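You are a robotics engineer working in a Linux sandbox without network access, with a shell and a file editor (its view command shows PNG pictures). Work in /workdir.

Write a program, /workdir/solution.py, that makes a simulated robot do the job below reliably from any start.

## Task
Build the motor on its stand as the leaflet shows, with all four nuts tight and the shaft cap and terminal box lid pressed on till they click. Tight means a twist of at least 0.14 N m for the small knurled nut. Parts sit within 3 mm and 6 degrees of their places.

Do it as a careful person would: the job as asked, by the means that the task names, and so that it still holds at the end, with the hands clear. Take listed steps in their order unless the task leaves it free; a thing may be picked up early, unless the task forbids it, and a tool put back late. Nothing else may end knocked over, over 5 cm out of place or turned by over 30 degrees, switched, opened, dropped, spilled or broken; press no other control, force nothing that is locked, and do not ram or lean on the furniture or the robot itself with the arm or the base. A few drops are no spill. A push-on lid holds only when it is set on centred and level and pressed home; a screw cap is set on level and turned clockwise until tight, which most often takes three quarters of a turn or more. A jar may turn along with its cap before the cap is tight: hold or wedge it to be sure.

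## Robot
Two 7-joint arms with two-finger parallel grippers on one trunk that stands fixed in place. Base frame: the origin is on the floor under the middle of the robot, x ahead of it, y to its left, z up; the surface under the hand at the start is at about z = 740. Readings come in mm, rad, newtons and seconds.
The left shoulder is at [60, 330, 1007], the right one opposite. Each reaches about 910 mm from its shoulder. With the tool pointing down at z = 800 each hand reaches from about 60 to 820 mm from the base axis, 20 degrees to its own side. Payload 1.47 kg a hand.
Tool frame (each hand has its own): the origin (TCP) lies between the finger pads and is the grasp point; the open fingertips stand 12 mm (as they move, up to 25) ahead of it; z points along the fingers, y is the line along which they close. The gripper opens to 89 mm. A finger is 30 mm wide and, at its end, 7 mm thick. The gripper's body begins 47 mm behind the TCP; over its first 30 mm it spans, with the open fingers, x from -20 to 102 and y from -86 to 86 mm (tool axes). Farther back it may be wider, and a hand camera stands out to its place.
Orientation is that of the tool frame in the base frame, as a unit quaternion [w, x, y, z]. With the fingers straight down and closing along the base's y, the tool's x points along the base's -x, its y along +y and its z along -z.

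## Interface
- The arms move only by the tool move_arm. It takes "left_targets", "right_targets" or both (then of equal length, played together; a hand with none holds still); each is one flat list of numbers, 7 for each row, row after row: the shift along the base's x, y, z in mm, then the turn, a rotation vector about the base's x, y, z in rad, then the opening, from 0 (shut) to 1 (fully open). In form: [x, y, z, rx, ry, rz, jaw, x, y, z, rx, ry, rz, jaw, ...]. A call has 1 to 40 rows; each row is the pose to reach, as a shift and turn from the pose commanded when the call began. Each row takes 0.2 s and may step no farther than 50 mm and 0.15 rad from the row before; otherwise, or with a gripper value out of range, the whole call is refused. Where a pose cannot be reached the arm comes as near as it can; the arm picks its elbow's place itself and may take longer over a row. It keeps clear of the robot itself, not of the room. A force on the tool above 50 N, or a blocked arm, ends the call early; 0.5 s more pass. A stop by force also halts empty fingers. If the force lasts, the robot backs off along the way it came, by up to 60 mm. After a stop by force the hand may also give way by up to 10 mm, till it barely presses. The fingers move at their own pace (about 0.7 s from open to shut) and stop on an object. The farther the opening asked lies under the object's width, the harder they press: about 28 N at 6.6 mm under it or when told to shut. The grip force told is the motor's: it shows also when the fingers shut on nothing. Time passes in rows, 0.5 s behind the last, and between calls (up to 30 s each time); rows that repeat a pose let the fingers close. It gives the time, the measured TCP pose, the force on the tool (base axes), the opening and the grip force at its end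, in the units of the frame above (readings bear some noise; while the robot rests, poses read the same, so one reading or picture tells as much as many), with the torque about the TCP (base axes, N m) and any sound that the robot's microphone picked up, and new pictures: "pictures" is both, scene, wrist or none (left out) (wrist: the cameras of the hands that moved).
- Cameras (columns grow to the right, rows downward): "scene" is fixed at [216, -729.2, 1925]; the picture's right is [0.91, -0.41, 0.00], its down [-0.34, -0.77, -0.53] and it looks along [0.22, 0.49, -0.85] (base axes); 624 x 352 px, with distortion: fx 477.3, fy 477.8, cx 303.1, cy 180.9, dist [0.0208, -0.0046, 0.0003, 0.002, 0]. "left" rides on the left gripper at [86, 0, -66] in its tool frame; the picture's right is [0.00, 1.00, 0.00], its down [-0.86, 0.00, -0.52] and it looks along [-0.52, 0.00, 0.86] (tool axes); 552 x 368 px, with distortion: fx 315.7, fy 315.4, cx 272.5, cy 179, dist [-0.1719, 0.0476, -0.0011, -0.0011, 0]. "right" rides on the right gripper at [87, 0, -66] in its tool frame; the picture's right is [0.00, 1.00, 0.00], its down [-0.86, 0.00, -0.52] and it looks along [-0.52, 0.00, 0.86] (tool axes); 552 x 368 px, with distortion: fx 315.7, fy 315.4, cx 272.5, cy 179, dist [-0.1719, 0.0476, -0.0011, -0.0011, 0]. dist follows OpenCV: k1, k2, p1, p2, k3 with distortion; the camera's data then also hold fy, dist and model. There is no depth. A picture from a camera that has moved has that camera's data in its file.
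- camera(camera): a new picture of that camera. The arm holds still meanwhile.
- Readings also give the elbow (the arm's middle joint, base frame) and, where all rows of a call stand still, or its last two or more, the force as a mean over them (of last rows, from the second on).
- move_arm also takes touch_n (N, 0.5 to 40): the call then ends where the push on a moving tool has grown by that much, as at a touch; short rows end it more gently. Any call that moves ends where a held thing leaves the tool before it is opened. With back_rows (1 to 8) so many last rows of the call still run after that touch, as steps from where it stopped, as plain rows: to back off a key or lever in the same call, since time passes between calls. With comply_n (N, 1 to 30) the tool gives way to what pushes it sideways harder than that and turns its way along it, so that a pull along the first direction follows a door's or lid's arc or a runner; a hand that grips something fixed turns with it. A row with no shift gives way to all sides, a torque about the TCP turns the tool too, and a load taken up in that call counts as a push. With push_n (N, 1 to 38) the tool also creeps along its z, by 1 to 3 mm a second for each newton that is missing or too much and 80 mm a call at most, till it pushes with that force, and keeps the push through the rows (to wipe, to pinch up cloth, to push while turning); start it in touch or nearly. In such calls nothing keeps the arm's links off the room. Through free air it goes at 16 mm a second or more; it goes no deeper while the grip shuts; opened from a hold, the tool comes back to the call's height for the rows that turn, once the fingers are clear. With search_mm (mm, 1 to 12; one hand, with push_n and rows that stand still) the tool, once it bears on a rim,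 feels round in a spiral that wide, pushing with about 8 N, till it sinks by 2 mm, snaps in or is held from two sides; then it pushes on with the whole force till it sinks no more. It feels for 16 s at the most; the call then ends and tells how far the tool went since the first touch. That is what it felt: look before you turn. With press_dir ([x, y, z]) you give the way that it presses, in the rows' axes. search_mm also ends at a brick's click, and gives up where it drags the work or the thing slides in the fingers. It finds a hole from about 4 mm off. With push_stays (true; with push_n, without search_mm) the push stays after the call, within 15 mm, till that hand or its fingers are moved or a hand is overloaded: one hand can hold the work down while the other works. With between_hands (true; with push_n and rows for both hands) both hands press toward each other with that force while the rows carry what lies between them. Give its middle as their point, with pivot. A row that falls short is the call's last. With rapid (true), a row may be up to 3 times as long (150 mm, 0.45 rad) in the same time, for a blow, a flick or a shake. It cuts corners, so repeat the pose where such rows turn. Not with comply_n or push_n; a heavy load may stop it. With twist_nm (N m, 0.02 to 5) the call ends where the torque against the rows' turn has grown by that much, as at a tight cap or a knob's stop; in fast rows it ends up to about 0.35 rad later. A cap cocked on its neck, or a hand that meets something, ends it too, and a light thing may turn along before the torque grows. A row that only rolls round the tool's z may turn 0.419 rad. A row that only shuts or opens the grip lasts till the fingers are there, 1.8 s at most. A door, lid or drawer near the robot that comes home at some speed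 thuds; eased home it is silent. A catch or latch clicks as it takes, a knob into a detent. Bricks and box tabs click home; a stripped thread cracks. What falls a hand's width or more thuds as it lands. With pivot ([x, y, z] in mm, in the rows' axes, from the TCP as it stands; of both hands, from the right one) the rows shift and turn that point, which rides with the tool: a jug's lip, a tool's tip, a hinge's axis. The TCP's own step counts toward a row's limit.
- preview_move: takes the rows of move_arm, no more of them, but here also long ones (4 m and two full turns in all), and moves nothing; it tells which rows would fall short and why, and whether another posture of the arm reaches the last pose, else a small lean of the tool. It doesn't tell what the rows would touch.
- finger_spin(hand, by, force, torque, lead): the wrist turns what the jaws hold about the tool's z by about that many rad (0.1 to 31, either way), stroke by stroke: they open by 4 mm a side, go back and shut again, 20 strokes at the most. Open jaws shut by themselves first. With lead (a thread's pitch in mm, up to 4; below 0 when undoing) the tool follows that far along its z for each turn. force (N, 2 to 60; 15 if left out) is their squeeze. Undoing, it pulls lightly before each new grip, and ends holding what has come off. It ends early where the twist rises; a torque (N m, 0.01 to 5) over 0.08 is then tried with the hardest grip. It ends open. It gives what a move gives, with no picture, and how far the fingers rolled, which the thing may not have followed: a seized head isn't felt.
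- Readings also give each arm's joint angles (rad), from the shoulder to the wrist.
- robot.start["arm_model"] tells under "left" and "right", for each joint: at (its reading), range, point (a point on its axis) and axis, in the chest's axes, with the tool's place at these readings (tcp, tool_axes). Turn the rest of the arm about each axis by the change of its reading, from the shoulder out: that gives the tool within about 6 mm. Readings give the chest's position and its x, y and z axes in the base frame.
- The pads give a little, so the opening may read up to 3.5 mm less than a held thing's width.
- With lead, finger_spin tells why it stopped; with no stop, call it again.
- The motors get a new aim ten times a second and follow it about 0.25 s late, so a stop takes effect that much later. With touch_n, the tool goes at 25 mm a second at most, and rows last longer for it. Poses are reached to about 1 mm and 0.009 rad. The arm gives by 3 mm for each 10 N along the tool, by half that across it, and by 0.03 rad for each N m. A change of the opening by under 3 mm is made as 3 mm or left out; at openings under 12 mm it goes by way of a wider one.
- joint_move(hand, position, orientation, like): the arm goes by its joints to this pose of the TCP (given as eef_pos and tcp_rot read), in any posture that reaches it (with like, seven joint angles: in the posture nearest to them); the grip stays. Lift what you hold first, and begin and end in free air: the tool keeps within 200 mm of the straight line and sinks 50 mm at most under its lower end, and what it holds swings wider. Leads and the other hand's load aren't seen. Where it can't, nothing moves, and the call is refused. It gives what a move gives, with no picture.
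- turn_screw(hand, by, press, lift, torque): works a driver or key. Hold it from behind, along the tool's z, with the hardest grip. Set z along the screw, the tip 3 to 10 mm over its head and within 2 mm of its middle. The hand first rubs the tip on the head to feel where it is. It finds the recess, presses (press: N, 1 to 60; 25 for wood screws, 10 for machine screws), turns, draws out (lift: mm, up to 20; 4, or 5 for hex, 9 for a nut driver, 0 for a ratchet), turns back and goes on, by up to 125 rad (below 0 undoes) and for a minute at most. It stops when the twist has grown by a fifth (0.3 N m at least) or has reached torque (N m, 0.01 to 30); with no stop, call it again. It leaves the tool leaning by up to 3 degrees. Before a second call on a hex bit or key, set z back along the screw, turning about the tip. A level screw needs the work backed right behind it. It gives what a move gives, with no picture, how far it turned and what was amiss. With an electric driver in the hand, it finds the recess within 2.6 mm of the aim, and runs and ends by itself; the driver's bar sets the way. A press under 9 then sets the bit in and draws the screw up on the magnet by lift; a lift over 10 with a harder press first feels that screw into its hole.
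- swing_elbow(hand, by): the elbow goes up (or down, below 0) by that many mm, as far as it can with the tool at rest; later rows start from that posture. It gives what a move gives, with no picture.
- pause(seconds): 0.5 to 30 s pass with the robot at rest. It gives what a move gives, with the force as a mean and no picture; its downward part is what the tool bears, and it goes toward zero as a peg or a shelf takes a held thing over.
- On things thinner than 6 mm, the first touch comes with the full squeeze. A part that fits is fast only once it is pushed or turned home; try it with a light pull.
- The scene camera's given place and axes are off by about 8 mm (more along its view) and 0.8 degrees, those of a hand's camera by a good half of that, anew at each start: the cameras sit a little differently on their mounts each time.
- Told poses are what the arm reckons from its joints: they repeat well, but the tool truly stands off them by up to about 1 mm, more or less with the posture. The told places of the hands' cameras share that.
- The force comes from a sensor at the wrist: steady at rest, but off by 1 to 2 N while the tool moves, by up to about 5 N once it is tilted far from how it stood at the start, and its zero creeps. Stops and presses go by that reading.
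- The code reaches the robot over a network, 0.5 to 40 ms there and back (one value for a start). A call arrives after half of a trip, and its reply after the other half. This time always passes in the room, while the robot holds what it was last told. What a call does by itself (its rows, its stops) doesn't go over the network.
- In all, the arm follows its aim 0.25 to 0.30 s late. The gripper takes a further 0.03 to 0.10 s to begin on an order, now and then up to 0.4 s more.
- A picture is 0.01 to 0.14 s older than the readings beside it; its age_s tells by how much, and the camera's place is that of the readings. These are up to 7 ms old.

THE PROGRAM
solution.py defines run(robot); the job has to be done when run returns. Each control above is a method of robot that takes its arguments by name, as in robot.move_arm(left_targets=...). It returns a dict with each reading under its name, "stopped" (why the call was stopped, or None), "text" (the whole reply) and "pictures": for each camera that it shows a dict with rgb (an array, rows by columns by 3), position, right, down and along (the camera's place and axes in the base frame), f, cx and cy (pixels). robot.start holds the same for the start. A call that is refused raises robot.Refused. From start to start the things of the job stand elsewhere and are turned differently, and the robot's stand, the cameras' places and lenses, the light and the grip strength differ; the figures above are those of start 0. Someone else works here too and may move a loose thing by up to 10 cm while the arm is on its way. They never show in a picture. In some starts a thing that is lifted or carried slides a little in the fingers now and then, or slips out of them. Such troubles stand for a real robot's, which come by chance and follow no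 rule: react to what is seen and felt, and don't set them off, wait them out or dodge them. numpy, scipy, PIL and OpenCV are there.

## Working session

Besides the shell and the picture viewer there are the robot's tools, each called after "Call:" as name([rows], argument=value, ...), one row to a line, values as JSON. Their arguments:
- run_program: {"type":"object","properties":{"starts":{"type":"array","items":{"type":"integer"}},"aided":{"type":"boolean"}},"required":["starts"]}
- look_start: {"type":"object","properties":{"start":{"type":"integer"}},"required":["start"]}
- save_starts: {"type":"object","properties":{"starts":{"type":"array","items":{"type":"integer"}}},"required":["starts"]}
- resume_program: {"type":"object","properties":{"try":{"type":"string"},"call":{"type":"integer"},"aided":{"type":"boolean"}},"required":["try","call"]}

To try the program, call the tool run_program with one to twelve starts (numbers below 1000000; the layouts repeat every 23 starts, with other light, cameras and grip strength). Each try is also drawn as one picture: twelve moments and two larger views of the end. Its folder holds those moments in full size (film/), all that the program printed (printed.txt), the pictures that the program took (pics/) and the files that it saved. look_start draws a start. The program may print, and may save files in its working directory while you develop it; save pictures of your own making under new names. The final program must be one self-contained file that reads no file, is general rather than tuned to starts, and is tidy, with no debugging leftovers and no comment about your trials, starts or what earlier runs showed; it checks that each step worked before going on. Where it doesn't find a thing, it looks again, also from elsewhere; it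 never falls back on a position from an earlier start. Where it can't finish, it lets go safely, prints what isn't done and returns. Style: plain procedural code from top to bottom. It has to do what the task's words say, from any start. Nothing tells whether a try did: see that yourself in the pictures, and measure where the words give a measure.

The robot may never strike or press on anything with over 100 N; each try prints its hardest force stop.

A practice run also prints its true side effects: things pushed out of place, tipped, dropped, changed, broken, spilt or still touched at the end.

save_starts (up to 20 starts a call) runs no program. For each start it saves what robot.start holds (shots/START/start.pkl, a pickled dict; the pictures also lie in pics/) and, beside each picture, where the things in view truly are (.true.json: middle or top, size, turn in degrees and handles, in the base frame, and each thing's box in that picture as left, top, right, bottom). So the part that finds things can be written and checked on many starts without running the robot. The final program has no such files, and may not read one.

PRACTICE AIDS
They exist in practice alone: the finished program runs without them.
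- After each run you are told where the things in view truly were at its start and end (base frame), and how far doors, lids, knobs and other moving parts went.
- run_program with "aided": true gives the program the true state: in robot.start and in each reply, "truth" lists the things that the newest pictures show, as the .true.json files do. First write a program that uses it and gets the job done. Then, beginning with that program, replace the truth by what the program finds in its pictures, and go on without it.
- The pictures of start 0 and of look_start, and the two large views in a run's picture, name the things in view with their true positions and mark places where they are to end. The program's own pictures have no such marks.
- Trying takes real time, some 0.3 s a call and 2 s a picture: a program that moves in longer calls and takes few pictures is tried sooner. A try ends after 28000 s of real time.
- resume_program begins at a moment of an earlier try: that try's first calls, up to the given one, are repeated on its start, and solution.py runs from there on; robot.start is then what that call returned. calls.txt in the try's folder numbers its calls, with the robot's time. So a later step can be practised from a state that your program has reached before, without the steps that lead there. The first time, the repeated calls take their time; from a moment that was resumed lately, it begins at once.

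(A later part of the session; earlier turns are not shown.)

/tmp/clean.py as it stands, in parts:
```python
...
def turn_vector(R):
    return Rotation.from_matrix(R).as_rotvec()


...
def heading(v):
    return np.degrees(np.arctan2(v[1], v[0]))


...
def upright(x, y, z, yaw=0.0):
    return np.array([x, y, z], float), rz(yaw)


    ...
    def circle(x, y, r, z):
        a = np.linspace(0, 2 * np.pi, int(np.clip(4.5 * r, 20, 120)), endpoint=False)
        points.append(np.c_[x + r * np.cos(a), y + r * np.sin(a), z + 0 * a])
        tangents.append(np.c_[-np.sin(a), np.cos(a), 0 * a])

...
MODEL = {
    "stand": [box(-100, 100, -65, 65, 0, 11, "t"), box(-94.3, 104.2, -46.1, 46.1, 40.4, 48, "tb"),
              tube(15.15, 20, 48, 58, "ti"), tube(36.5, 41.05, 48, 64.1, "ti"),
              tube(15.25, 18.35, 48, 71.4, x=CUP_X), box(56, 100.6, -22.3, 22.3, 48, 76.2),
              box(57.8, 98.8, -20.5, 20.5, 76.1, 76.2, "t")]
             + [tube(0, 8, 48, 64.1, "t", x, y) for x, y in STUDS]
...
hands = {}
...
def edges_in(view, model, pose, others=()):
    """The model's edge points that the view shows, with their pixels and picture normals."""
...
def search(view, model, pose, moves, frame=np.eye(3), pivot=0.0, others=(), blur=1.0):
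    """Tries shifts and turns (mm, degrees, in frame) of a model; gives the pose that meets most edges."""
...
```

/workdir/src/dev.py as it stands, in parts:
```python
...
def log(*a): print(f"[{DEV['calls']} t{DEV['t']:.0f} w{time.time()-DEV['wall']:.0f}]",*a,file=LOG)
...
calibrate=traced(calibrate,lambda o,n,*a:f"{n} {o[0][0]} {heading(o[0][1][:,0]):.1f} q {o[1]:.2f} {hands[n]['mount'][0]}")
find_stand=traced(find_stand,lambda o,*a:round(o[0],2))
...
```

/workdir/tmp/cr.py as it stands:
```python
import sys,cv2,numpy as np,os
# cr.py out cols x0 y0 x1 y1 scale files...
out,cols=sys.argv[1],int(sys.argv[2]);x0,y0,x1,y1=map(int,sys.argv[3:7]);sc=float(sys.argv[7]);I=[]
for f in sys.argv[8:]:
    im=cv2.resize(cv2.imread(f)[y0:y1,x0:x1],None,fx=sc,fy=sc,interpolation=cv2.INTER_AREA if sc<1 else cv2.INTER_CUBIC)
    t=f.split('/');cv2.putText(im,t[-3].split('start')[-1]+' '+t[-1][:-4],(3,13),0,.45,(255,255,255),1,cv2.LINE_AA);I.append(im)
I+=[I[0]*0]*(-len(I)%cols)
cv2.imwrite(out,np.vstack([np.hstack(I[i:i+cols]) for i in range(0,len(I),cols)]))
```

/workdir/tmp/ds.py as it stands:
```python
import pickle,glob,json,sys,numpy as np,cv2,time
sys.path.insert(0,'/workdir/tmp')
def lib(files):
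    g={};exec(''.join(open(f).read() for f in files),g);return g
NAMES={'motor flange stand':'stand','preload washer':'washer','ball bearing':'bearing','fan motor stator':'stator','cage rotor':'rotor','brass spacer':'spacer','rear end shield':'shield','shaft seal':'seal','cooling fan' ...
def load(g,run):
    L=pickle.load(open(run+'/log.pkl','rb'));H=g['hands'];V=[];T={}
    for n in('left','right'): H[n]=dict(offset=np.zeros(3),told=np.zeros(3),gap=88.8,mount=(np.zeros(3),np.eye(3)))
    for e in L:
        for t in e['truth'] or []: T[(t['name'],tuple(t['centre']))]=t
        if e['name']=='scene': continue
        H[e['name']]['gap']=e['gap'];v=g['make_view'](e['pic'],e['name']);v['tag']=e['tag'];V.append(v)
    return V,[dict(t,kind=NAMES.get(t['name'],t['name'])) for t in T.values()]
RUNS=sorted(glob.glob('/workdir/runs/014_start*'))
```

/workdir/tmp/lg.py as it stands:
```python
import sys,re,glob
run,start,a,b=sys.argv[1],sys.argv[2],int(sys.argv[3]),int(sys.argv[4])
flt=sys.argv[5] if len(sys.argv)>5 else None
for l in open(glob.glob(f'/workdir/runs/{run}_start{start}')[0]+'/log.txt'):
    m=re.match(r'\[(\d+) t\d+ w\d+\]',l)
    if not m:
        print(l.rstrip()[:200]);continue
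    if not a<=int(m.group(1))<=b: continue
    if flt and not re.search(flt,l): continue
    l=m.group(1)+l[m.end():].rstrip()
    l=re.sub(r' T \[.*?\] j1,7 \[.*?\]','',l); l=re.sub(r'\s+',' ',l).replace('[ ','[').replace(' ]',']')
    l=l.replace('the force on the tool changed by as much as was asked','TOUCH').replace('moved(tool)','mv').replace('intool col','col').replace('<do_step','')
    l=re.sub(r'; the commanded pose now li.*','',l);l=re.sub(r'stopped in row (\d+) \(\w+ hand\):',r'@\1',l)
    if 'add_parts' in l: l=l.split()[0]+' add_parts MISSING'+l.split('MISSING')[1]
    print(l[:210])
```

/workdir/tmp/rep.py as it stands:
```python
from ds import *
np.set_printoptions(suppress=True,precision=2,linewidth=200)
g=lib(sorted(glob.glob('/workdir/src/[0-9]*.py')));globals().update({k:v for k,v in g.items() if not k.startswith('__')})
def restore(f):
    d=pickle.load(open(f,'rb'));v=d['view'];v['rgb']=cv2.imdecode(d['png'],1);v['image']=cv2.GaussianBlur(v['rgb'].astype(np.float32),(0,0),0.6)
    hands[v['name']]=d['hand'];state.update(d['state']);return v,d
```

View /workdir/tmp/o.jpg

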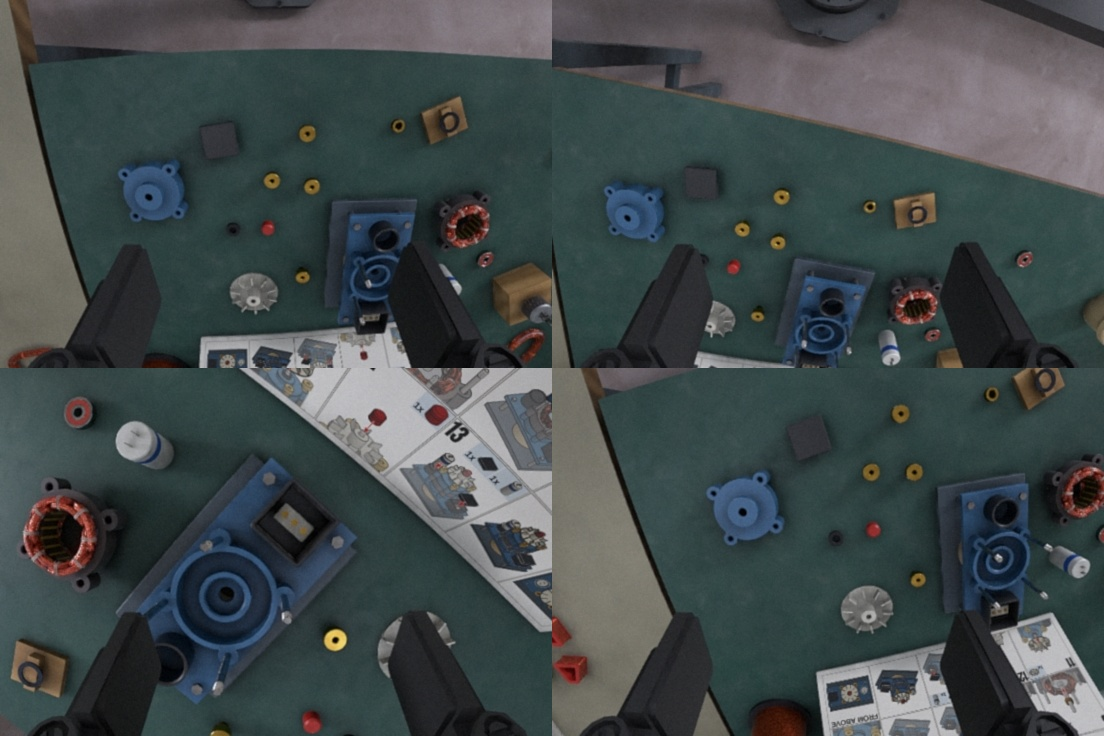

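```bash
cd /workdir; python3 tmp/lg.py 017 51 255 352 | grep -v 'follow_stand<\|settle<\|roll<' | cut -c1-190
```

```text
255 R open_fingers<set_in 2 p [495.2 59.4 886.5] tip 122.5 yaw -169/-0 gap 39.1 0N F [0. -0.1 0.]
255 ** set_in
256 R travel<find_in_place 2 p [495.9 59.4 916.1] tip 152.1 yaw -169/-0 gap 39.1 0N F [0. -0.2 0.1]
257 fit find_in_place<follow_up nut q 0.66 n 102 mv [-0.2 -0. -0.1] z 107.6 lean 0.0 yaw 160.0 at [496.3 59.8] TRUE-est [-0.3 -0.8] z 108 tilt 0 yaw 154.0
257 fit find_in_place<follow_up nut q 0.82 n 102 mv [0. 0. 0.5] z 109.0 lean 1.7 yaw 160.0 at [496.6 59.8] TRUE-est [-0.9 -0.9] z 108 tilt 0 yaw 154.0
257 ** find_in_place nut 107.5 True fast True
257 ** follow_up
257 === STEP 10 nut
257 ** plan_grasp nut [682. -252.5 740.] -> right -210 0 True
258 R travel<approach 14 p [682. -253.4 813.] tip 52.3 yaw -210/0 gap 60.5 0N F [0.4 0. 0.]
259 identify nut q 0.79 col 1.00 mv [0. -0.4 -0.] z 0.0 lean 0.0 yaw 0.0 at [682.2 -252.2] TRUE-est [-0.2 -0.8] z 0 tilt 0 yaw 98.0
259 ** approach
260 R grasp<bring 1 p [682. -253. 813.5] tip 48.9 yaw -210/0 gap 30.5 0N F [0.2 0.1 0.]
264 R grasp<bring 1 p [681.5 -252.7 776.6] tip 12.0 yaw -210/0 gap 30.5 0N F [0.2 0. 0.4]
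265 R grasp<bring 2 p [681.4 -252.6 776.6] tip 11.6 yaw -210/0 gap 20.9 28N F [0.3 0.3 0.1]
266 R rise<grasp 3 p [681.2 -252.9 801.3] tip 36.3 yaw -210/0 gap 20.9 28N F [0.4 0. -0.1]
266 ** grasp
267 R travel<line_up 24 p [652.7 -207.3 855.8] tip 91.2 yaw -170/-0 gap 4.8 0N F [0.8 -0.1 0.3] @7 the held thing left the tool; the commanded pose is now the measured one
267 !! set_in TROUBLE the nut slipped out of the fingers
268 R open_fingers<free_hands 2 p [652.8 -207.7 855.7] tip 90.8 yaw -170/-0 gap 12.7 0N F [0.3 0. 0.3]
269 R rise<free_hands 5 p [652.4 -207.6 905.8] tip 140.9 yaw -170/-0 gap 12.7 0N F [0.3 0.2 0.3]
269 ** free_hands
270 R travel<look_at 26 p [618.3 -189. 1018.2] tip 266.1 yaw -28/-15 gap 88.8 0N F [0.2 0.2 0.2]
272 R travel<look_at 23 p [712.5 -182.9 1012.8] tip 260.7 yaw -158/-10 gap 88.8 0N F [0.5 0.1 0.5]
273 add_parts MISSING []
273 ** stray_spots nut [[np.float64(679.0), np.float64(-251.0), np.float64(740.0)]]
273 ** look_near
273 ** follow_up
273 ** plan_grasp nut [664.9 -248.8 740.] -> right -165 0 True
274 R travel<approach 8 p [664.3 -249.7 812.7] tip 51.8 yaw -165/0 gap 59.5 0N F [0.4 0.4 0.3]
275 identify nut q 0.45 col 0.61 mv [2.3 3.6 -21.] z 21.0 lean 180.0 yaw 180.0 at [668.2 -251.6] TRUE-est [-0.2 -0.4] z 0 tilt 180 yaw -100.0
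275 ** plan_grasp nut [668.2 -251.6 761.] -> right -165 -60 False
276 R travel<approach 17 p [659.7 -253.5 817.] tip 56.1 yaw -165/-60 gap 59.5 0N F [-0.1 0.5 0.2]
277 identify nut q 0.69 col 1.00 mv [0.3 0.1 0.5] z 21.0 lean 180.0 yaw 180.0 at [668.8 -251.5] TRUE-est [-0.8 -0.5] z 0 tilt 180 yaw -100.0
277 ** approach
278 R grasp<bring 1 p [659.7 -253.5 817.4] tip 52.8 yaw -165/-60 gap 30.7 0N F [0. 0.4 0.4]
280 R grasp<bring 1 p [655.9 -254.9 765.7] tip 1.1 yaw -165/-60 gap 30.7 0N F [-0.5 0.5 2.9]
281 R grasp<bring 2 p [655.1 -255.8 765.9] tip 0.9 yaw -165/-60 gap 20.4 28N F [-0.9 0.4 3.4]
282 R rise<grasp 3 p [655.7 -255.2 789.6] tip 24.6 yaw -165/-60 gap 20.4 28N F [0.2 0.3 0.]
282 ** grasp
282 ** plan_set_down [555.4 -227.4 750.3] tilt 90 yaw -225
283 R travel<set_down 20 p [559.6 -232.7 792.8] tip 27.8 yaw -225/30 gap 20.4 28N F [0.3 0. -0.3]
287 R lower<set_down 10 p [560. -233.2 769.8] tip 4.8 yaw -225/30 gap 20.4 28N F [0.2 -0.1 0.6] @8 TOUCH
287 ** lower nut foot 17.0
288 R open_fingers<set_down 2 p [560.2 -232.3 769.5] tip 4.7 yaw -225/30 gap 28.3 0N F [0.3 0.2 0.4]
289 R rise<set_down 4 p [559.5 -232.6 809.6] tip 44.8 yaw -225/30 gap 28.3 0N F [-0.1 0. 0.1]
289 ** set_down
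289 ** plan_grasp nut [555.4 -227.4 750.3] -> right -225 -60 False
290 R travel<approach 22 p [536.6 -209.6 815.4] tip 54.7 yaw -225/-60 gap 60.5 0N F [0.2 0.4 1.]
291 identify nut q 0.63 col 1.00 mv [1.7 3.5 2.9] z 10.3 lean 90.0 yaw 135.3 at [555.3 -232.3] TRUE-est [-0.9 -0.1] z 0 tilt 90 yaw -136.0
291 ** approach
292 R grasp<bring 1 p [536.6 -209.8 815.9] tip 51.3 yaw -225/-60 gap 30.5 0N F [0.1 0.6 1.]
294 R grasp<bring 1 p [533.6 -211.9 765.2] tip 0.6 yaw -225/-60 gap 30.5 0N F [0. 0.2 1.]
295 R grasp<bring 2 p [533.6 -211.8 765.3] tip 0.3 yaw -225/-60 gap 20.9 28N F [0. 0.7 1.4]
296 R rise<grasp 3 p [533.7 -211.6 790.4] tip 25.4 yaw -225/-60 gap 20.9 28N F [0. 0.2 0.5]
296 ** grasp
296 ** plan_set_down [536. -212. 740.] tilt 0 yaw -225
297 R travel<set_down 17 p [546.6 -223.7 798.5] tip 33.5 yaw -225/30 gap 20.9 28N F [0.1 0.1 -0.1]
299 R lower<set_down 10 p [547. -223.7 769.7] tip 4.7 yaw -225/30 gap 20.9 28N F [0.3 0. 0.5] @9 TOUCH
299 ** lower nut foot 1.1
300 R open_fingers<set_down 2 p [547. -223.7 769.7] tip 5.0 yaw -225/30 gap 28.8 0N F [0.4 0. 0.2]
301 R rise<set_down 4 p [546.7 -223.5 809.3] tip 44.6 yaw -225/30 gap 28.8 0N F [0.2 0.3 0.]
301 ** set_down
301 ** plan_grasp nut [536. -212. 740.] -> right -225 0 True
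302 R travel<approach 14 p [535.5 -212.4 812.5] tip 51.7 yaw -225/0 gap 60.0 0N F [0. 0.6 0.4]
303 identify nut q 0.79 col 1.00 mv [0.1 0.4 -0.] z 0.0 lean 0.0 yaw 134.6 at [535.8 -212.4] TRUE-est [0.2 -0.6] z 0 tilt 0 yaw -134.0
303 ** approach
304 R grasp<bring 1 p [535.5 -212.5 812.6] tip 48.0 yaw -225/0 gap 30.7 0N F [0.1 0.4 0.3]
307 R grasp<bring 1 p [535.4 -213.7 775.3] tip 10.7 yaw -225/0 gap 30.7 0N F [0.4 0.3 0.5]
308 R grasp<bring 2 p [535.4 -213.8 775.4] tip 10.4 yaw -225/0 gap 21.1 29N F [0.2 0.1 0.8]
309 R rise<grasp 3 p [535.5 -214.1 801.] tip 36.0 yaw -225/0 gap 21.1 28N F [0.4 0.3 -0.3]
309 ** grasp
310 R travel<line_up 26 p [534.8 -70.5 900.7] tip 135.7 yaw -58/0 gap 21.1 28N F [0.2 0. 0.2]
311 R travel<line_up 10 p [533.2 -22.4 904.5] tip 139.5 yaw -3/0 gap 21.1 28N F [0.2 0.5 0.]
312 fit measure_hold<line_up nut q 0.36 n 71 mv [-0.6 0.1 -0.] z 129.1 lean 0.1 yaw -3.1 at [534.6 -21.8] TRUE-est [-0.6 -0.2] z 129 tilt 1 yaw 89.0
312 fit measure_hold<line_up nut q 0.63 n 71 mv [-0. 0.1 -0.3] z 129.9 lean 0.2 yaw -3.1 at [534.1 -21.8] TRUE-est [-0. -0.2] z 129 tilt 1 yaw 89.0
312 ** measure_hold held [-0.6 0.1 35.8] level -0.1
314 R lower<feel_in 5 p [534.5 -22.4 889.1] tip 124.1 yaw -3/0 gap 20.9 28N F [-0.2 0.2 0.8] @4 TOUCH
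314 ** lower nut foot 114.5
316 R start_thread<set_in 8 p [534.7 -22.8 888.5] tip 123.5 yaw -299/0 gap 20.9 28N F [0.4 0.2 0.] @6 TOUCH
316 ** start_thread True foot 113.9
332 R screw_down<set_in finger_spin p [535.2 -22.3 886.2] tip 121.6 yaw -148/-0 gap 31.2 0N F [0. -0.1 0.4] fingers rolled: 0.017 | strokes: 2 | stopped: the twist at the wrist rose to the t
333 R open_fingers<set_in 2 p [535.2 -22.3 886.2] tip 122.2 yaw -148/-0 gap 39.1 0N F [-0.2 -0.1 0.4]
333 ** set_in
334 R travel<find_in_place 2 p [534.5 -22.4 915.9] tip 151.9 yaw -148/-0 gap 39.1 0N F [-0.1 -0.1 0.3]
335 fit find_in_place<follow_up nut q 0.89 n 102 mv [-0. 0.4 -0.1] z 107.6 lean 0.0 yaw 160.0 at [534.9 -22.1] TRUE-est [0.1 0.1] z 108 tilt 0 yaw 68.0
335 fit find_in_place<follow_up nut q 0.89 n 102 mv [0. 0.2 1.] z 108.5 lean 1.9 yaw 160.0 at [534.8 -21.9] TRUE-est [-0.1 -0.2] z 108 tilt 0 yaw 68.0
335 ** find_in_place nut 107.5 True fast True
335 ** follow_up
335 === STEP 11 seal
335 ** plan_grasp seal [575.6 -107.8 740.] -> right -270 0 True
336 R travel<approach 24 p [575.8 -108.6 800.3] tip 39.6 yaw -270/0 gap 60.5 0N F [-0.5 -0.1 0.6]
337 identify seal q 0.62 col 1.00 mv [-1. 0.5 -0.] z 0.0 lean 0.0 yaw 0.0 at [575.2 -106.8] TRUE-est [-0.2 -1.2] z 0 tilt 0 yaw -6.0
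337 ** approach
338 R grasp<bring 1 p [575.8 -108.5 800.6] tip 36.0 yaw -270/0 gap 30.5 0N F [-0.3 -0.2 0.4]
340 R grasp<bring 1 p [575.2 -107.2 765.2] tip 0.6 yaw -270/0 gap 30.5 0N F [0.1 -0.3 0.2]
341 R grasp<bring 2 p [575.2 -107.2 765.5] tip 0.5 yaw -270/0 gap 18.5 5N F [-0.5 -0.4 1.5]
342 R rise<grasp 3 p [575.1 -107.3 790.8] tip 25.8 yaw -270/0 gap 18.5 6N F [0.1 -0.1 0.2]
342 ** grasp
343 R travel<line_up 14 p [514.6 19. 942.1] tip 177.1 yaw -260/-0 gap 18.5 5N F [0.1 -0.2 0.4]
344 fit measure_hold<line_up seal q 0.22 n 64 mv [0.1 -0. 0.] z 176.4 lean 0.3 yaw 10.0 at [515.3 19.1] TRUE-est [-0.2 -0.1] z 176 tilt 0 yaw 4.0
344 fit measure_hold<line_up seal q 0.43 n 64 mv [0. 0. 0.3] z 175.0 lean 24.1 yaw 9.9 at [514.9 21.] TRUE-est [-0.1 -0.3] z 176 tilt 0 yaw 4.0
344 !! measure_hold TROUBLE the seal has swung round in the fingers
344 !! set_in TROUBLE the seal has swung round in the fingers
344 ** plan_set_down [600. -260. 740.] tilt 0 yaw -285
345 R travel<set_down 20 p [602.2 -251.6 795.4] tip 30.4 yaw -285/-24 gap 18.5 5N F [0. 0.1 0.4]
350 R lower<set_down 10 p [601.8 -251.2 769.2] tip 4.2 yaw -285/-24 gap 18.5 5N F [-0.6 -0.3 1.2] @8 TOUCH
350 ** lower seal foot 3.9
351 R open_fingers<set_down 2 p [601.8 -251.3 769.2] tip 4.3 yaw -285/-24 gap 25.9 0N F [-0.2 -0.1 0.3]
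352 R rise<set_down 4 p [602. -251.7 809.3] tip 44.4 yaw -285/-24 gap 25.9 0N F [-0.2 -0.2 0.5]
352 ** set_down
352 ** free_hands
352 ** plan_grasp seal [600. -260. 740.] -> right -285 0 True
```

```bash
cd /workdir; python3 tmp/lg.py 017 53 366 384 | cut -c1-230; python3 tmp/lg.py 017 54 72 100 'identify|\*\*|!!' | cut -c1-190; cd tmp; cat > t6.py <<'E'
from rep import *
for c in (4,15,25):
    v,d=restore(f'/workdir/runs/017_start58/dbg/{c:04d}.pkl');hands['right']['mount']=upright(0,0,0)
    s,p=find_stand([v]);print(c,s,p[0],heading(p[1][:,0]))
E
python3 t6.py
```

```text
366 R travel<line_up 24 p [627.3 -10. 945.1] tip 180.1 yaw -180/-0 gap 17.6 28N F [-0.7 0.3 -0.3]
367 fit measure_hold<line_up cap q 0.66 n 69 mv [-1.2 -0.2 -0.] z 176.9 lean 0.0 yaw 30.6 at [626.2 -10.5] TRUE-est [2.8 -0.5] z 178 tilt 0 yaw -169.0
367 fit measure_hold<line_up cap q 0.70 n 69 mv [-0. -0.2 0.1] z 178.3 lean 0.0 yaw 30.6 at [627.4 -10.5] TRUE-est [1.6 -0.5] z 178 tilt 0 yaw -169.0
367 ** measure_hold held [-0.6 -0.2 28.6] level 0.0
367 fit follow_stand<line_up stand q 0.70 n 783 mv [-0.3 0.1 0.] z -0.0 lean 0.0 yaw -89.6 at [627.7 -10.6] TRUE-est [2.3 0.7] z 0 tilt 0 yaw -90.0
367 fit follow_stand<line_up stand q 0.70 n 783 mv [-0.3 0.1 0.] z -0.0 lean 0.0 yaw -89.6 at [627.7 -10.6] TRUE-est [2.3 0.7] z 0 tilt 0 yaw -90.0
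368 R settle<line_up 2 p [627.5 -9.4 938.4] tip 173.4 yaw -180/-0 gap 17.6 28N F [-0.4 0.6 -0.1]
369 R settle<line_up 2 p [629.5 -10.9 938.2] tip 173.2 yaw -180/-0 gap 17.6 28N F [-0.5 0.5 -0.2]
370 R settle<line_up 2 p [627.6 -9.4 938.5] tip 173.5 yaw -180/-0 gap 17.6 28N F [-0.4 0.5 -0.3]
371 R settle<line_up 2 p [629.2 -10.9 938.2] tip 173.2 yaw -180/-0 gap 17.6 28N F [-0.4 0.7 -0.4]
372 R lower<feel_in 5 p [629.2 -10. 922.6] tip 157.6 yaw -180/-0 gap 17.6 28N F [-2.2 -0.1 5.4]
372 ** lower cap foot 154.4
373 R lower<press_home 3 p [629.9 -10.1 920.6] tip 155.6 yaw -180/-0 gap 17.3 28N F [-5. -1.2 14.8] heard: snap
373 ** lower cap foot 152.4
374 R open_fingers<set_in 2 p [630.5 -9.6 920.5] tip 155.6 yaw -180/-0 gap 25.6 0N F [-0.4 0.7 0.]
374 ** set_in
375 R travel<find_in_place 2 p [626.9 -10.2 946.7] tip 181.8 yaw -180/-0 gap 25.6 0N F [-0.5 0.3 -0.4]
375 !! find_in_place TROUBLE the right hand didn't get to where it was sent
375 !! follow_up TROUBLE the right hand didn't get to where it was sent
375 ** free_hands
376 R travel<find_in_place 2 p [628.2 -11.2 957.9] tip 193.0 yaw -180/-0 gap 25.6 0N F [-0.2 0.6 -0.4]
377 fit follow_stand<find_in_place stand q 0.67 n 824 mv [0.3 -0.1 0.] z -0.0 lean 0.0 yaw -89.6 at [628. -10.5] TRUE-est [2. 0.6] z 0 tilt 0 yaw -90.0
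377 fit follow_stand<find_in_place stand q 0.67 n 824 mv [0.3 -0.1 0.] z -0.0 lean 0.0 yaw -89.6 at [628. -10.5] TRUE-est [2. 0.6] z 0 tilt 0 yaw -90.0
377 fit find_in_place<follow_up cap q 0.70 n 110 mv [-0.3 -0.3 -0.] z 154.5 lean 0.0 yaw -89.6 at [627.7 -10.2] TRUE-est [2.3 0.2] z 155 tilt 0 yaw -164.0
377 fit find_in_place<follow_up cap q 0.72 n 110 mv [-0. -0.1 1.6] z 154.9 lean 1.5 yaw -89.6 at [628. -10.4] TRUE-est [2.1 0.2] z 155 tilt 0 yaw -164.0
377 ** find_in_place cap 154.5 True fast True
377 ** follow_up
377 === STEP 14 lid
377 ** plan_grasp lid [799.9 108.3 740.] -> left 171 -20 False
378 R travel<park 14 p [400. -418.4 1059.8] tip 294.9 yaw -224/0 gap 25.6 0N F [-0.3 0.4 -0.4]
379 L travel<approach 37 p [792.4 110.3 812.3] tip 51.6 yaw 171/-20 gap 60.5 0N F [0.3 0.5 -1.5]
380 identify lid q 0.65 col 1.00 mv [-1. 0. -0.3] z 0.0 lean 0.0 yaw 83.5 at [798.9 108.4]
380 ** approach
381 L grasp<bring 1 p [792.4 110. 812.6] tip 50.8 yaw 171/-20 gap 55.1 0N F [0.1 0.9 -1.4]
382 L settle<grasp 3 p [791.8 110. 792.5] tip 30.7 yaw 173/-20 gap 55.1 0N F [0. 0.8 -1.1]
383 L grasp<bring 1 p [791.6 110. 769.6] tip 7.8 yaw 173/-20 gap 55.1 0N F [0. 0.6 -0.9]
384 L grasp<bring 2 p [791.5 110. 769.6] tip 6.4 yaw 173/-20 gap 46.1 28N F [0. 0.6 -0.9]
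75 add_parts MISSING []
75 ** stray_spots stator [[np.float64(778.0), np.float64(167.0), np.float64(740.0)]]
75 ** look_near
75 ** plan_grasp stator [782.8 165.5 740.] -> left 345 10 False
78 identify stator q 0.51 col 0.85 mv [0. 0.1 -0.] z 0.0 lean 0.0 yaw 75.1 at [782.8 165.6] TRUE-est [0.2 -1.6] z 0 tilt 0 yaw -105.0
78 ** approach
83 ** grasp
83 ** plan_set_down [512. 456. 740.] tilt 0 yaw 360
88 ** lower stator foot 0.2
90 ** set_down
90 ** plan_grasp stator [512. 456. 740.] -> left 360 0 True
92 identify stator q 0.45 col 0.81 mv [0.4 0.2 0.] z 0.0 lean 0.0 yaw 89.8 at [511.6 456.2] TRUE-est [0.4 -1.2] z 0 tilt 0 yaw -90.0
92 ** approach
99 ** grasp
4 0.44082403 [ 554. -196.  740.] 0.0
15 0.6851604 [710. 108. 740.] 0.0
25 0.6563289 [698. 104. 740.] 0.0
```

```bash
cd /workdir/tmp; cat > t6.py <<'E'
from rep import *
V=[]
for c in (15,17,19,21,23):
    v,d=restore(f'/workdir/runs/017_start58/dbg/{c:04d}.pkl');V.append(v)
hands['right']['mount']=upright(0,0,0)
S=upright(710,108,740,0);T=upright(697.9,110,740,0)
ims=[]
for v in V[:2]:
  for P in (S,T):
    u=edges_in(v,MODEL['stand'],P)[1];im=v['rgb'][:,:,::-1].copy()
    for q in u: cv2.circle(im,tuple(int(t) for t in q*16),7,(0,255,255),-1,cv2.LINE_AA,4)
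    ims.append(im)
cv2.imwrite('o.jpg',np.vstack([np.hstack(ims[:2]),np.hstack(ims[2:])]))
for P in (S,T):
    hands['right']['mount']=upright(0,0,0)
    s,q=calibrate('right',V,P,10);print(s[0],heading(s[1][:,0]),q,hands['right']['mount'][0],np.degrees(turn_vector(hands['right']['mount'][1])))
E
python3 t6.py
```

```text
[698.43 111.27 740.  ] -0.09550268153004429 0.7252971784660714 [-2.88 -0.99 -1.65] [0.39 0.86 0.3 ]
[698.42 111.27 740.  ] -0.09561266761506845 0.7253889515879345 [-2.89 -0.98 -1.65] [0.39 0.87 0.3 ]
```

View /workdir/tmp/o.jpg

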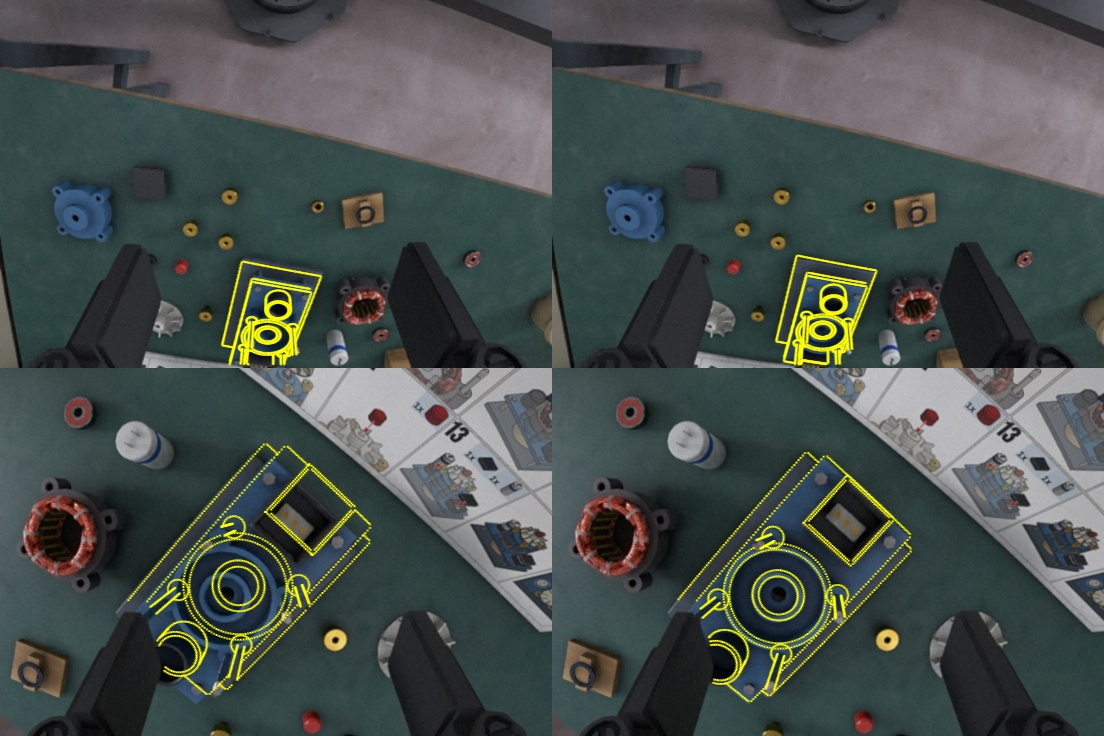

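```bash
cd /workdir; cat > tmp/stat.py <<'E'
import sys,re,glob,collections
rows=collections.defaultdict(list)
for d in sorted(sum([glob.glob(f'/workdir/runs/{r}_start*') for r in sys.argv[1].split(',')],[])):
    step=None;prev=None
    for l in open(d+'/log.txt'):
        if '=== STEP' in l: n=int(l.split()[-2]);step=(7 if 7<=n<=10 else n,l.split()[-1])
        if not step: continue
        m=re.search(r'fit (measure_hold|find_in_place)\S* \w+ q ([\d.]+)',l)
        if m:
            if prev and prev[0]==m.group(1): rows[step,m.group(1)].append(f"{prev[1][1:]}/{m.group(2)[1:]}".replace('.',''));prev=None
            else: prev=(m.group(1),m.group(2))
        m=re.search(r'identify \w+ q ([\d.]+)',l)
        if m: rows[step,'identify'].append(m.group(1)[2:])
        m=re.search(r'\*\* lower \w+ foot ([-\d.]+)',l)
        if m and float(m.group(1))>12: rows[step,'lower'].append(m.group(1))
        m=re.search(r'grasp<bring 2 .*tip ([-\d.]+) .*gap ([\d.]+) (\d+)N',l)
        if m and int(m.group(3))>2: rows[step,'grip'].append(f"{m.group(1)}/{m.group(2)}")
        m=re.search(r'start_thread \w+ foot ([\d.]+)',l)
        if m: rows[step,'thread'].append(m.group(1))
for k in sorted(rows):
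    if len(sys.argv)<3 or re.search(sys.argv[2],k[1]+' '+k[0][1]): print(k[0][1][:5],k[1][:8],' '.join(rows[k]))
E
python3 tmp/stat.py 017; python3 tmp/cr.py tmp/o.jpg 4 300 100 800 500 0.6 $(for s in 50 51 53 54; do ls runs/017_start$s/dbg/*measure_hold_seal* | head -1; done)  $(for s in 50 51 53 54; do ls runs/017_start$s/dbg/*measure_hold_lid* | head -1; done) $(for s in 50 51 53 54; do ls runs/017_start$s/dbg/*measure_hold_capa* | head -1; done)
```

```text
washe find_in_ 15/50 53/43 47/32 60/35 29/31
washe grip 14.1/28.4 14.4/28.3 14.2/28.5 15.1/28.4 15.6/28.7
washe identify 82 86 88 87 82
washe lower 63.1 63.1 62.0 61.9 61.9 61.8 61.0 60.8 61.0 61.1
washe measure_ 30/32 29/29 54/57 49/57 47/47
beari find_in_ 31/45 84/79 24/46 00/98 83/77
beari grip 2.9/29.3 3.6/29.5 3.1/28.9 52.7/39.9 3.8/29.6 3.5/29.6 4.9/29.3 3.9/29.3 3.9/28.9 3.9/28.9 4.0/28.9 3.8/28.9 3.7/28.9 4.6/28.9 4.6/28.9 3.7/28.9 2.8/28.9 3.6/28.9 3.4/28.9 3.2/28.9 4.4/28.9 3.6/28.9 4.5/28.9 4.6/28.9 3.1/28.8 4.4/29.9
beari identify 00 82 98 71 46 47 89 96 93 90 96 92 95 96 92 95 96 93 94 96 94 97 93 92 93 93 97 95
beari lower 56.5 56.2 55.3 55.2 56.0 55.5 55.2 55.2 53.4 53.5
beari measure_ 96/99 73/68 96/96 88/89 75/82
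stato find_in_ 46/42 42/41 54/54 53/53
stato grip 16.0/82.0 15.5/82.1 15.2/82.1 15.1/81.9 14.3/81.9
stato identify 36 35 53 07 51 45
stato lower 51.9 51.6 52.0 52.0
stato measure_ 35/36 44/42 49/52 47/51
rotor find_in_ 61/61 61/58 75/74 53/50
rotor grip 123.4/7.6 124.1/7.7 124.1/7.6 124.2/7.7
rotor identify 67 60 68 63
rotor lower 18.4 58.3 18.0 17.6 18.3
rotor measure_ 63/63 27/66 65/63 67/72 62/69
space find_in_ 55/40 75/53 85/89 85/85
space grip 1.2/16.8 0.5/16.8 4.8/15.8 1.6/15.5 0.5/16.0
space identify 67 75 80 80 77
space lower 96.8 97.2 98.4 97.3
space measure_ 32/43 75/74 64/80 74/72
beari find_in_ 74/37 94/96 97/98 82/81
beari grip 5.1/28.8 4.8/29.5 4.0/29.2 3.3/29.6
beari identify 81 00 98 98
beari lower 105.6 105.6 105.6 105.8
beari measure_ 61/62 78/78 99/00 90/90
shiel find_in_ 67/67 74/73 72/74 65/63
shiel grip 25.7/38.8 26.2/38.9 25.8/38.9 27.7/38.8 26.4/38.8
shiel identify 68 64 74 72 69
shiel lower 83.8 83.7 83.6 84.0
shiel measure_ 48/51 46/47 53/50 48/57
nut find_in_ 73/86 51/81 78/92 79/88 84/89 68/86 66/82 89/89 62/85 77/92 83/94 81/92 83/86 76/80 77/82 70/81
nut grip 11.1/20.0 12.6/20.4 11.4/20.4 11.2/20.0 10.7/19.9 10.5/20.9 10.6/20.9 11.6/20.9 0.9/20.4 0.3/20.9 10.4/21.1 10.7/20.9 11.4/20.5 11.0/20.9 11.7/20.9 11.1/20.1 11.3/20.7 11.1/20.4 10.6/20.7
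nut identify 73 79 84 85 88 86 84 79 45 69 63 79 55 93 90 87 69 75 71 80
nut lower 114.3 114.7 114.2 114.1 114.2 114.2 114.6 17.0 114.5 114.4 113.9 114.6 114.0 114.4 114.4 113.9 114.1
nut measure_ 53/52 80/83 65/59 69/67 66/66 68/63 62/59 36/63 62/71 68/74 68/68 66/70 79/76 79/79 75/74 82/80
nut thread 113.3 113.5 113.0 113.1 113.5 113.3 113.5 113.9 112.9 112.6 113.0 112.7 113.8 113.5 113.2 113.5
seal find_in_ 77/77 77/78 82/73 60/48
seal grip 2.1/18.3 0.5/18.5 1.3/18.0 1.2/18.0 0.9/18.0
seal identify 62 62 58 67 63
seal lower 118.9 118.7 119.1 118.6
seal measure_ 52/55 22/43 34/33 47/44 25/43
fan find_in_ 65/65 34/54 44/63 48/52
fan grip 14.4/21.6 12.8/22.1 13.0/22.0 12.5/22.0 12.8/20.4
fan identify 34 34 44 39 32
fan lower 129.5 129.7 130.1 129.4
fan measure_ 51/57 47/49 59/59 56/59
cap find_in_ 69/66 65/51 70/72 59/58
cap grip 2.8/17.6 1.5/18.0 3.0/17.6 3.1/17.7 1.8/17.2
cap identify 82 79 81 64 68
cap lower 155.6 154.2 155.2 154.1 154.4 152.4 155.5 153.8
cap measure_ 71/70 64/64 66/70 45/50
lid find_in_ 64/72 41/60 85/78 67/52
lid grip 7.5/46.1 7.2/46.1 6.4/46.1 7.2/46.1 8.3/46.1
lid identify 61 44 65 66 47
lid lower 69.8 72.0 70.6 71.1 69.6 71.4 71.4 70.2
lid measure_ 62/64 08/45 83/78 52/52
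capac find_in_ 84/90 88/90 93/93 88/86
capac grip 41.6/30.0 41.3/30.0 42.4/29.5 42.4/29.9
capac identify 83 87 96 86
capac lower 48.0 47.8 48.3 48.0
capac measure_ 65/76 51/76 75/88 80/86
```

View /workdir/tmp/o.jpg

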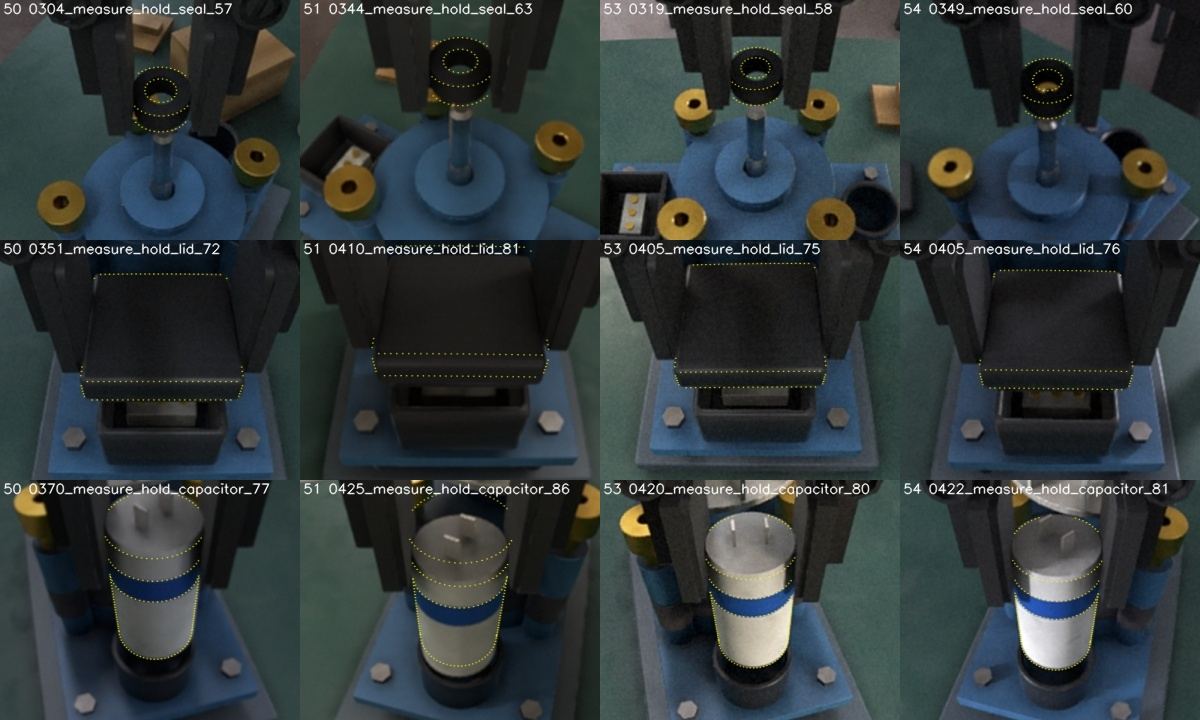

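```bash
cd /workdir; python3 tmp/cr.py tmp/o.jpg 4 250 100 850 620 0.5 $(for s in 50 51 53 54; do ls runs/017_start$s/dbg/*identify_fan* | head -1; done)  $(for s in 50 51 53 54; do ls runs/017_start$s/dbg/*identify_stator* | tail -1; done) $(for s in 50 51 53 54; do ls runs/017_start$s/dbg/*find_in_place_washer* | head -1; done); grep -h 'identify \(fan\|stator\)' runs/017*/log.txt | cut -c1-70;  python3 tmp/lg.py 017 50 45 72 'fit (find|measure)|lower'
```

```text
[72 t145 w290]   identify stator q 0.36 col 0.88 mv [ 0.2 -1.7  0. ] z
[311 t711 w1939]   identify fan q 0.34 col 0.74 mv [-1.1 -0.3 -0. ] z 
[68 t132 w274]   identify stator q 0.35 col 0.79 mv [-0.3 -0.2  0. ] z
[371 t794 w2079]   identify fan q 0.34 col 0.80 mv [-0.1 -1.   0. ] z 
[73 t141 w263]   identify stator q 0.53 col 0.85 mv [0.1 0.6 0. ] z 0.
[329 t718 w1915]   identify fan q 0.44 col 0.65 mv [-0.5 -0.8 -0.1] z 
[342 t734 w1941]   identify fan q 0.39 col 0.69 mv [ 0.1  0.4 -0. ] z 
[71 t136 w280]   identify stator q 0.07 col 0.17 mv [ 10.6 -10.7   0. 
[78 t153 w308]   identify stator q 0.51 col 0.85 mv [ 0.   0.1 -0. ] z
[92 t175 w342]   identify stator q 0.45 col 0.81 mv [0.4 0.2 0. ] z 0.
[356 t755 w1939]   identify fan q 0.32 col 0.51 mv [-0.3  0.3 -0. ] z 
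46 L lower<feel_in 7 p [580.8 21.1 823.9] tip 59.1 yaw -5/0 gap 28.4 28N F [0.2 0.1 -0.1] @4 TOUCH
46 ** lower washer foot 63.1
47 L lower<press_home 6 p [581.4 20.5 823.9] tip 59.1 yaw -5/0 gap 28.4 28N F [-0.5 0. 0.3] @3 TOUCH
47 ** lower washer foot 63.1
50 fit find_in_place<follow_up washer q 0.15 n 76 mv [0.3 0.2 0.1] z 47.9 lean 0.0 yaw -95.1 at [581.1 20.] TRUE-est [-0.1 1.] z 48 tilt 0 yaw -115.0
50 fit find_in_place<follow_up washer q 0.50 n 106 mv [-0. 0.3 -0.5] z 62.4 lean 0.8 yaw -95.1 at [575.4 20.1] TRUE-est [5.6 0.9] z 48 tilt 0 yaw -115.0
60 fit measure_hold<line_up bearing q 0.96 n 161 mv [-0.6 -0.2 -0.] z 72.4 lean 0.0 yaw -35.1 at [581.1 18.] TRUE-est [-0.1 2.] z 72 tilt 0 yaw 156.0
60 fit measure_hold<line_up bearing q 0.99 n 161 mv [0. -0.2 -0.2] z 73.1 lean 0.1 yaw -35.1 at [581.1 18.6] TRUE-est [-0.1 1.4] z 72 tilt 0 yaw 156.0
65 R lower<feel_in 5 p [581.2 20. 823.9] tip 59.2 yaw -95/0 gap 29.3 28N F [-0.5 -0.2 0.1] @4 TOUCH
65 ** lower bearing foot 56.5
66 R lower<press_home 4 p [581.2 20. 823.6] tip 58.9 yaw -95/0 gap 29.3 28N F [-0.2 -0.1 -0.1] @3 TOUCH
66 ** lower bearing foot 56.2
69 fit find_in_place<follow_up bearing q 0.31 n 179 mv [-0.1 -0.3 -0.] z 50.0 lean 0.0 yaw -95.5 at [580.5 19.] TRUE-est [-0.5 1.] z 48 tilt 12 yaw 156.0
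69 fit find_in_place<follow_up bearing q 0.45 n 179 mv [-0. 0.1 -0.4] z 52.4 lean 1.1 yaw -95.5 at [579.4 17.6] TRUE-est [0.6 2.5] z 48 tilt 12 yaw 156.0
```

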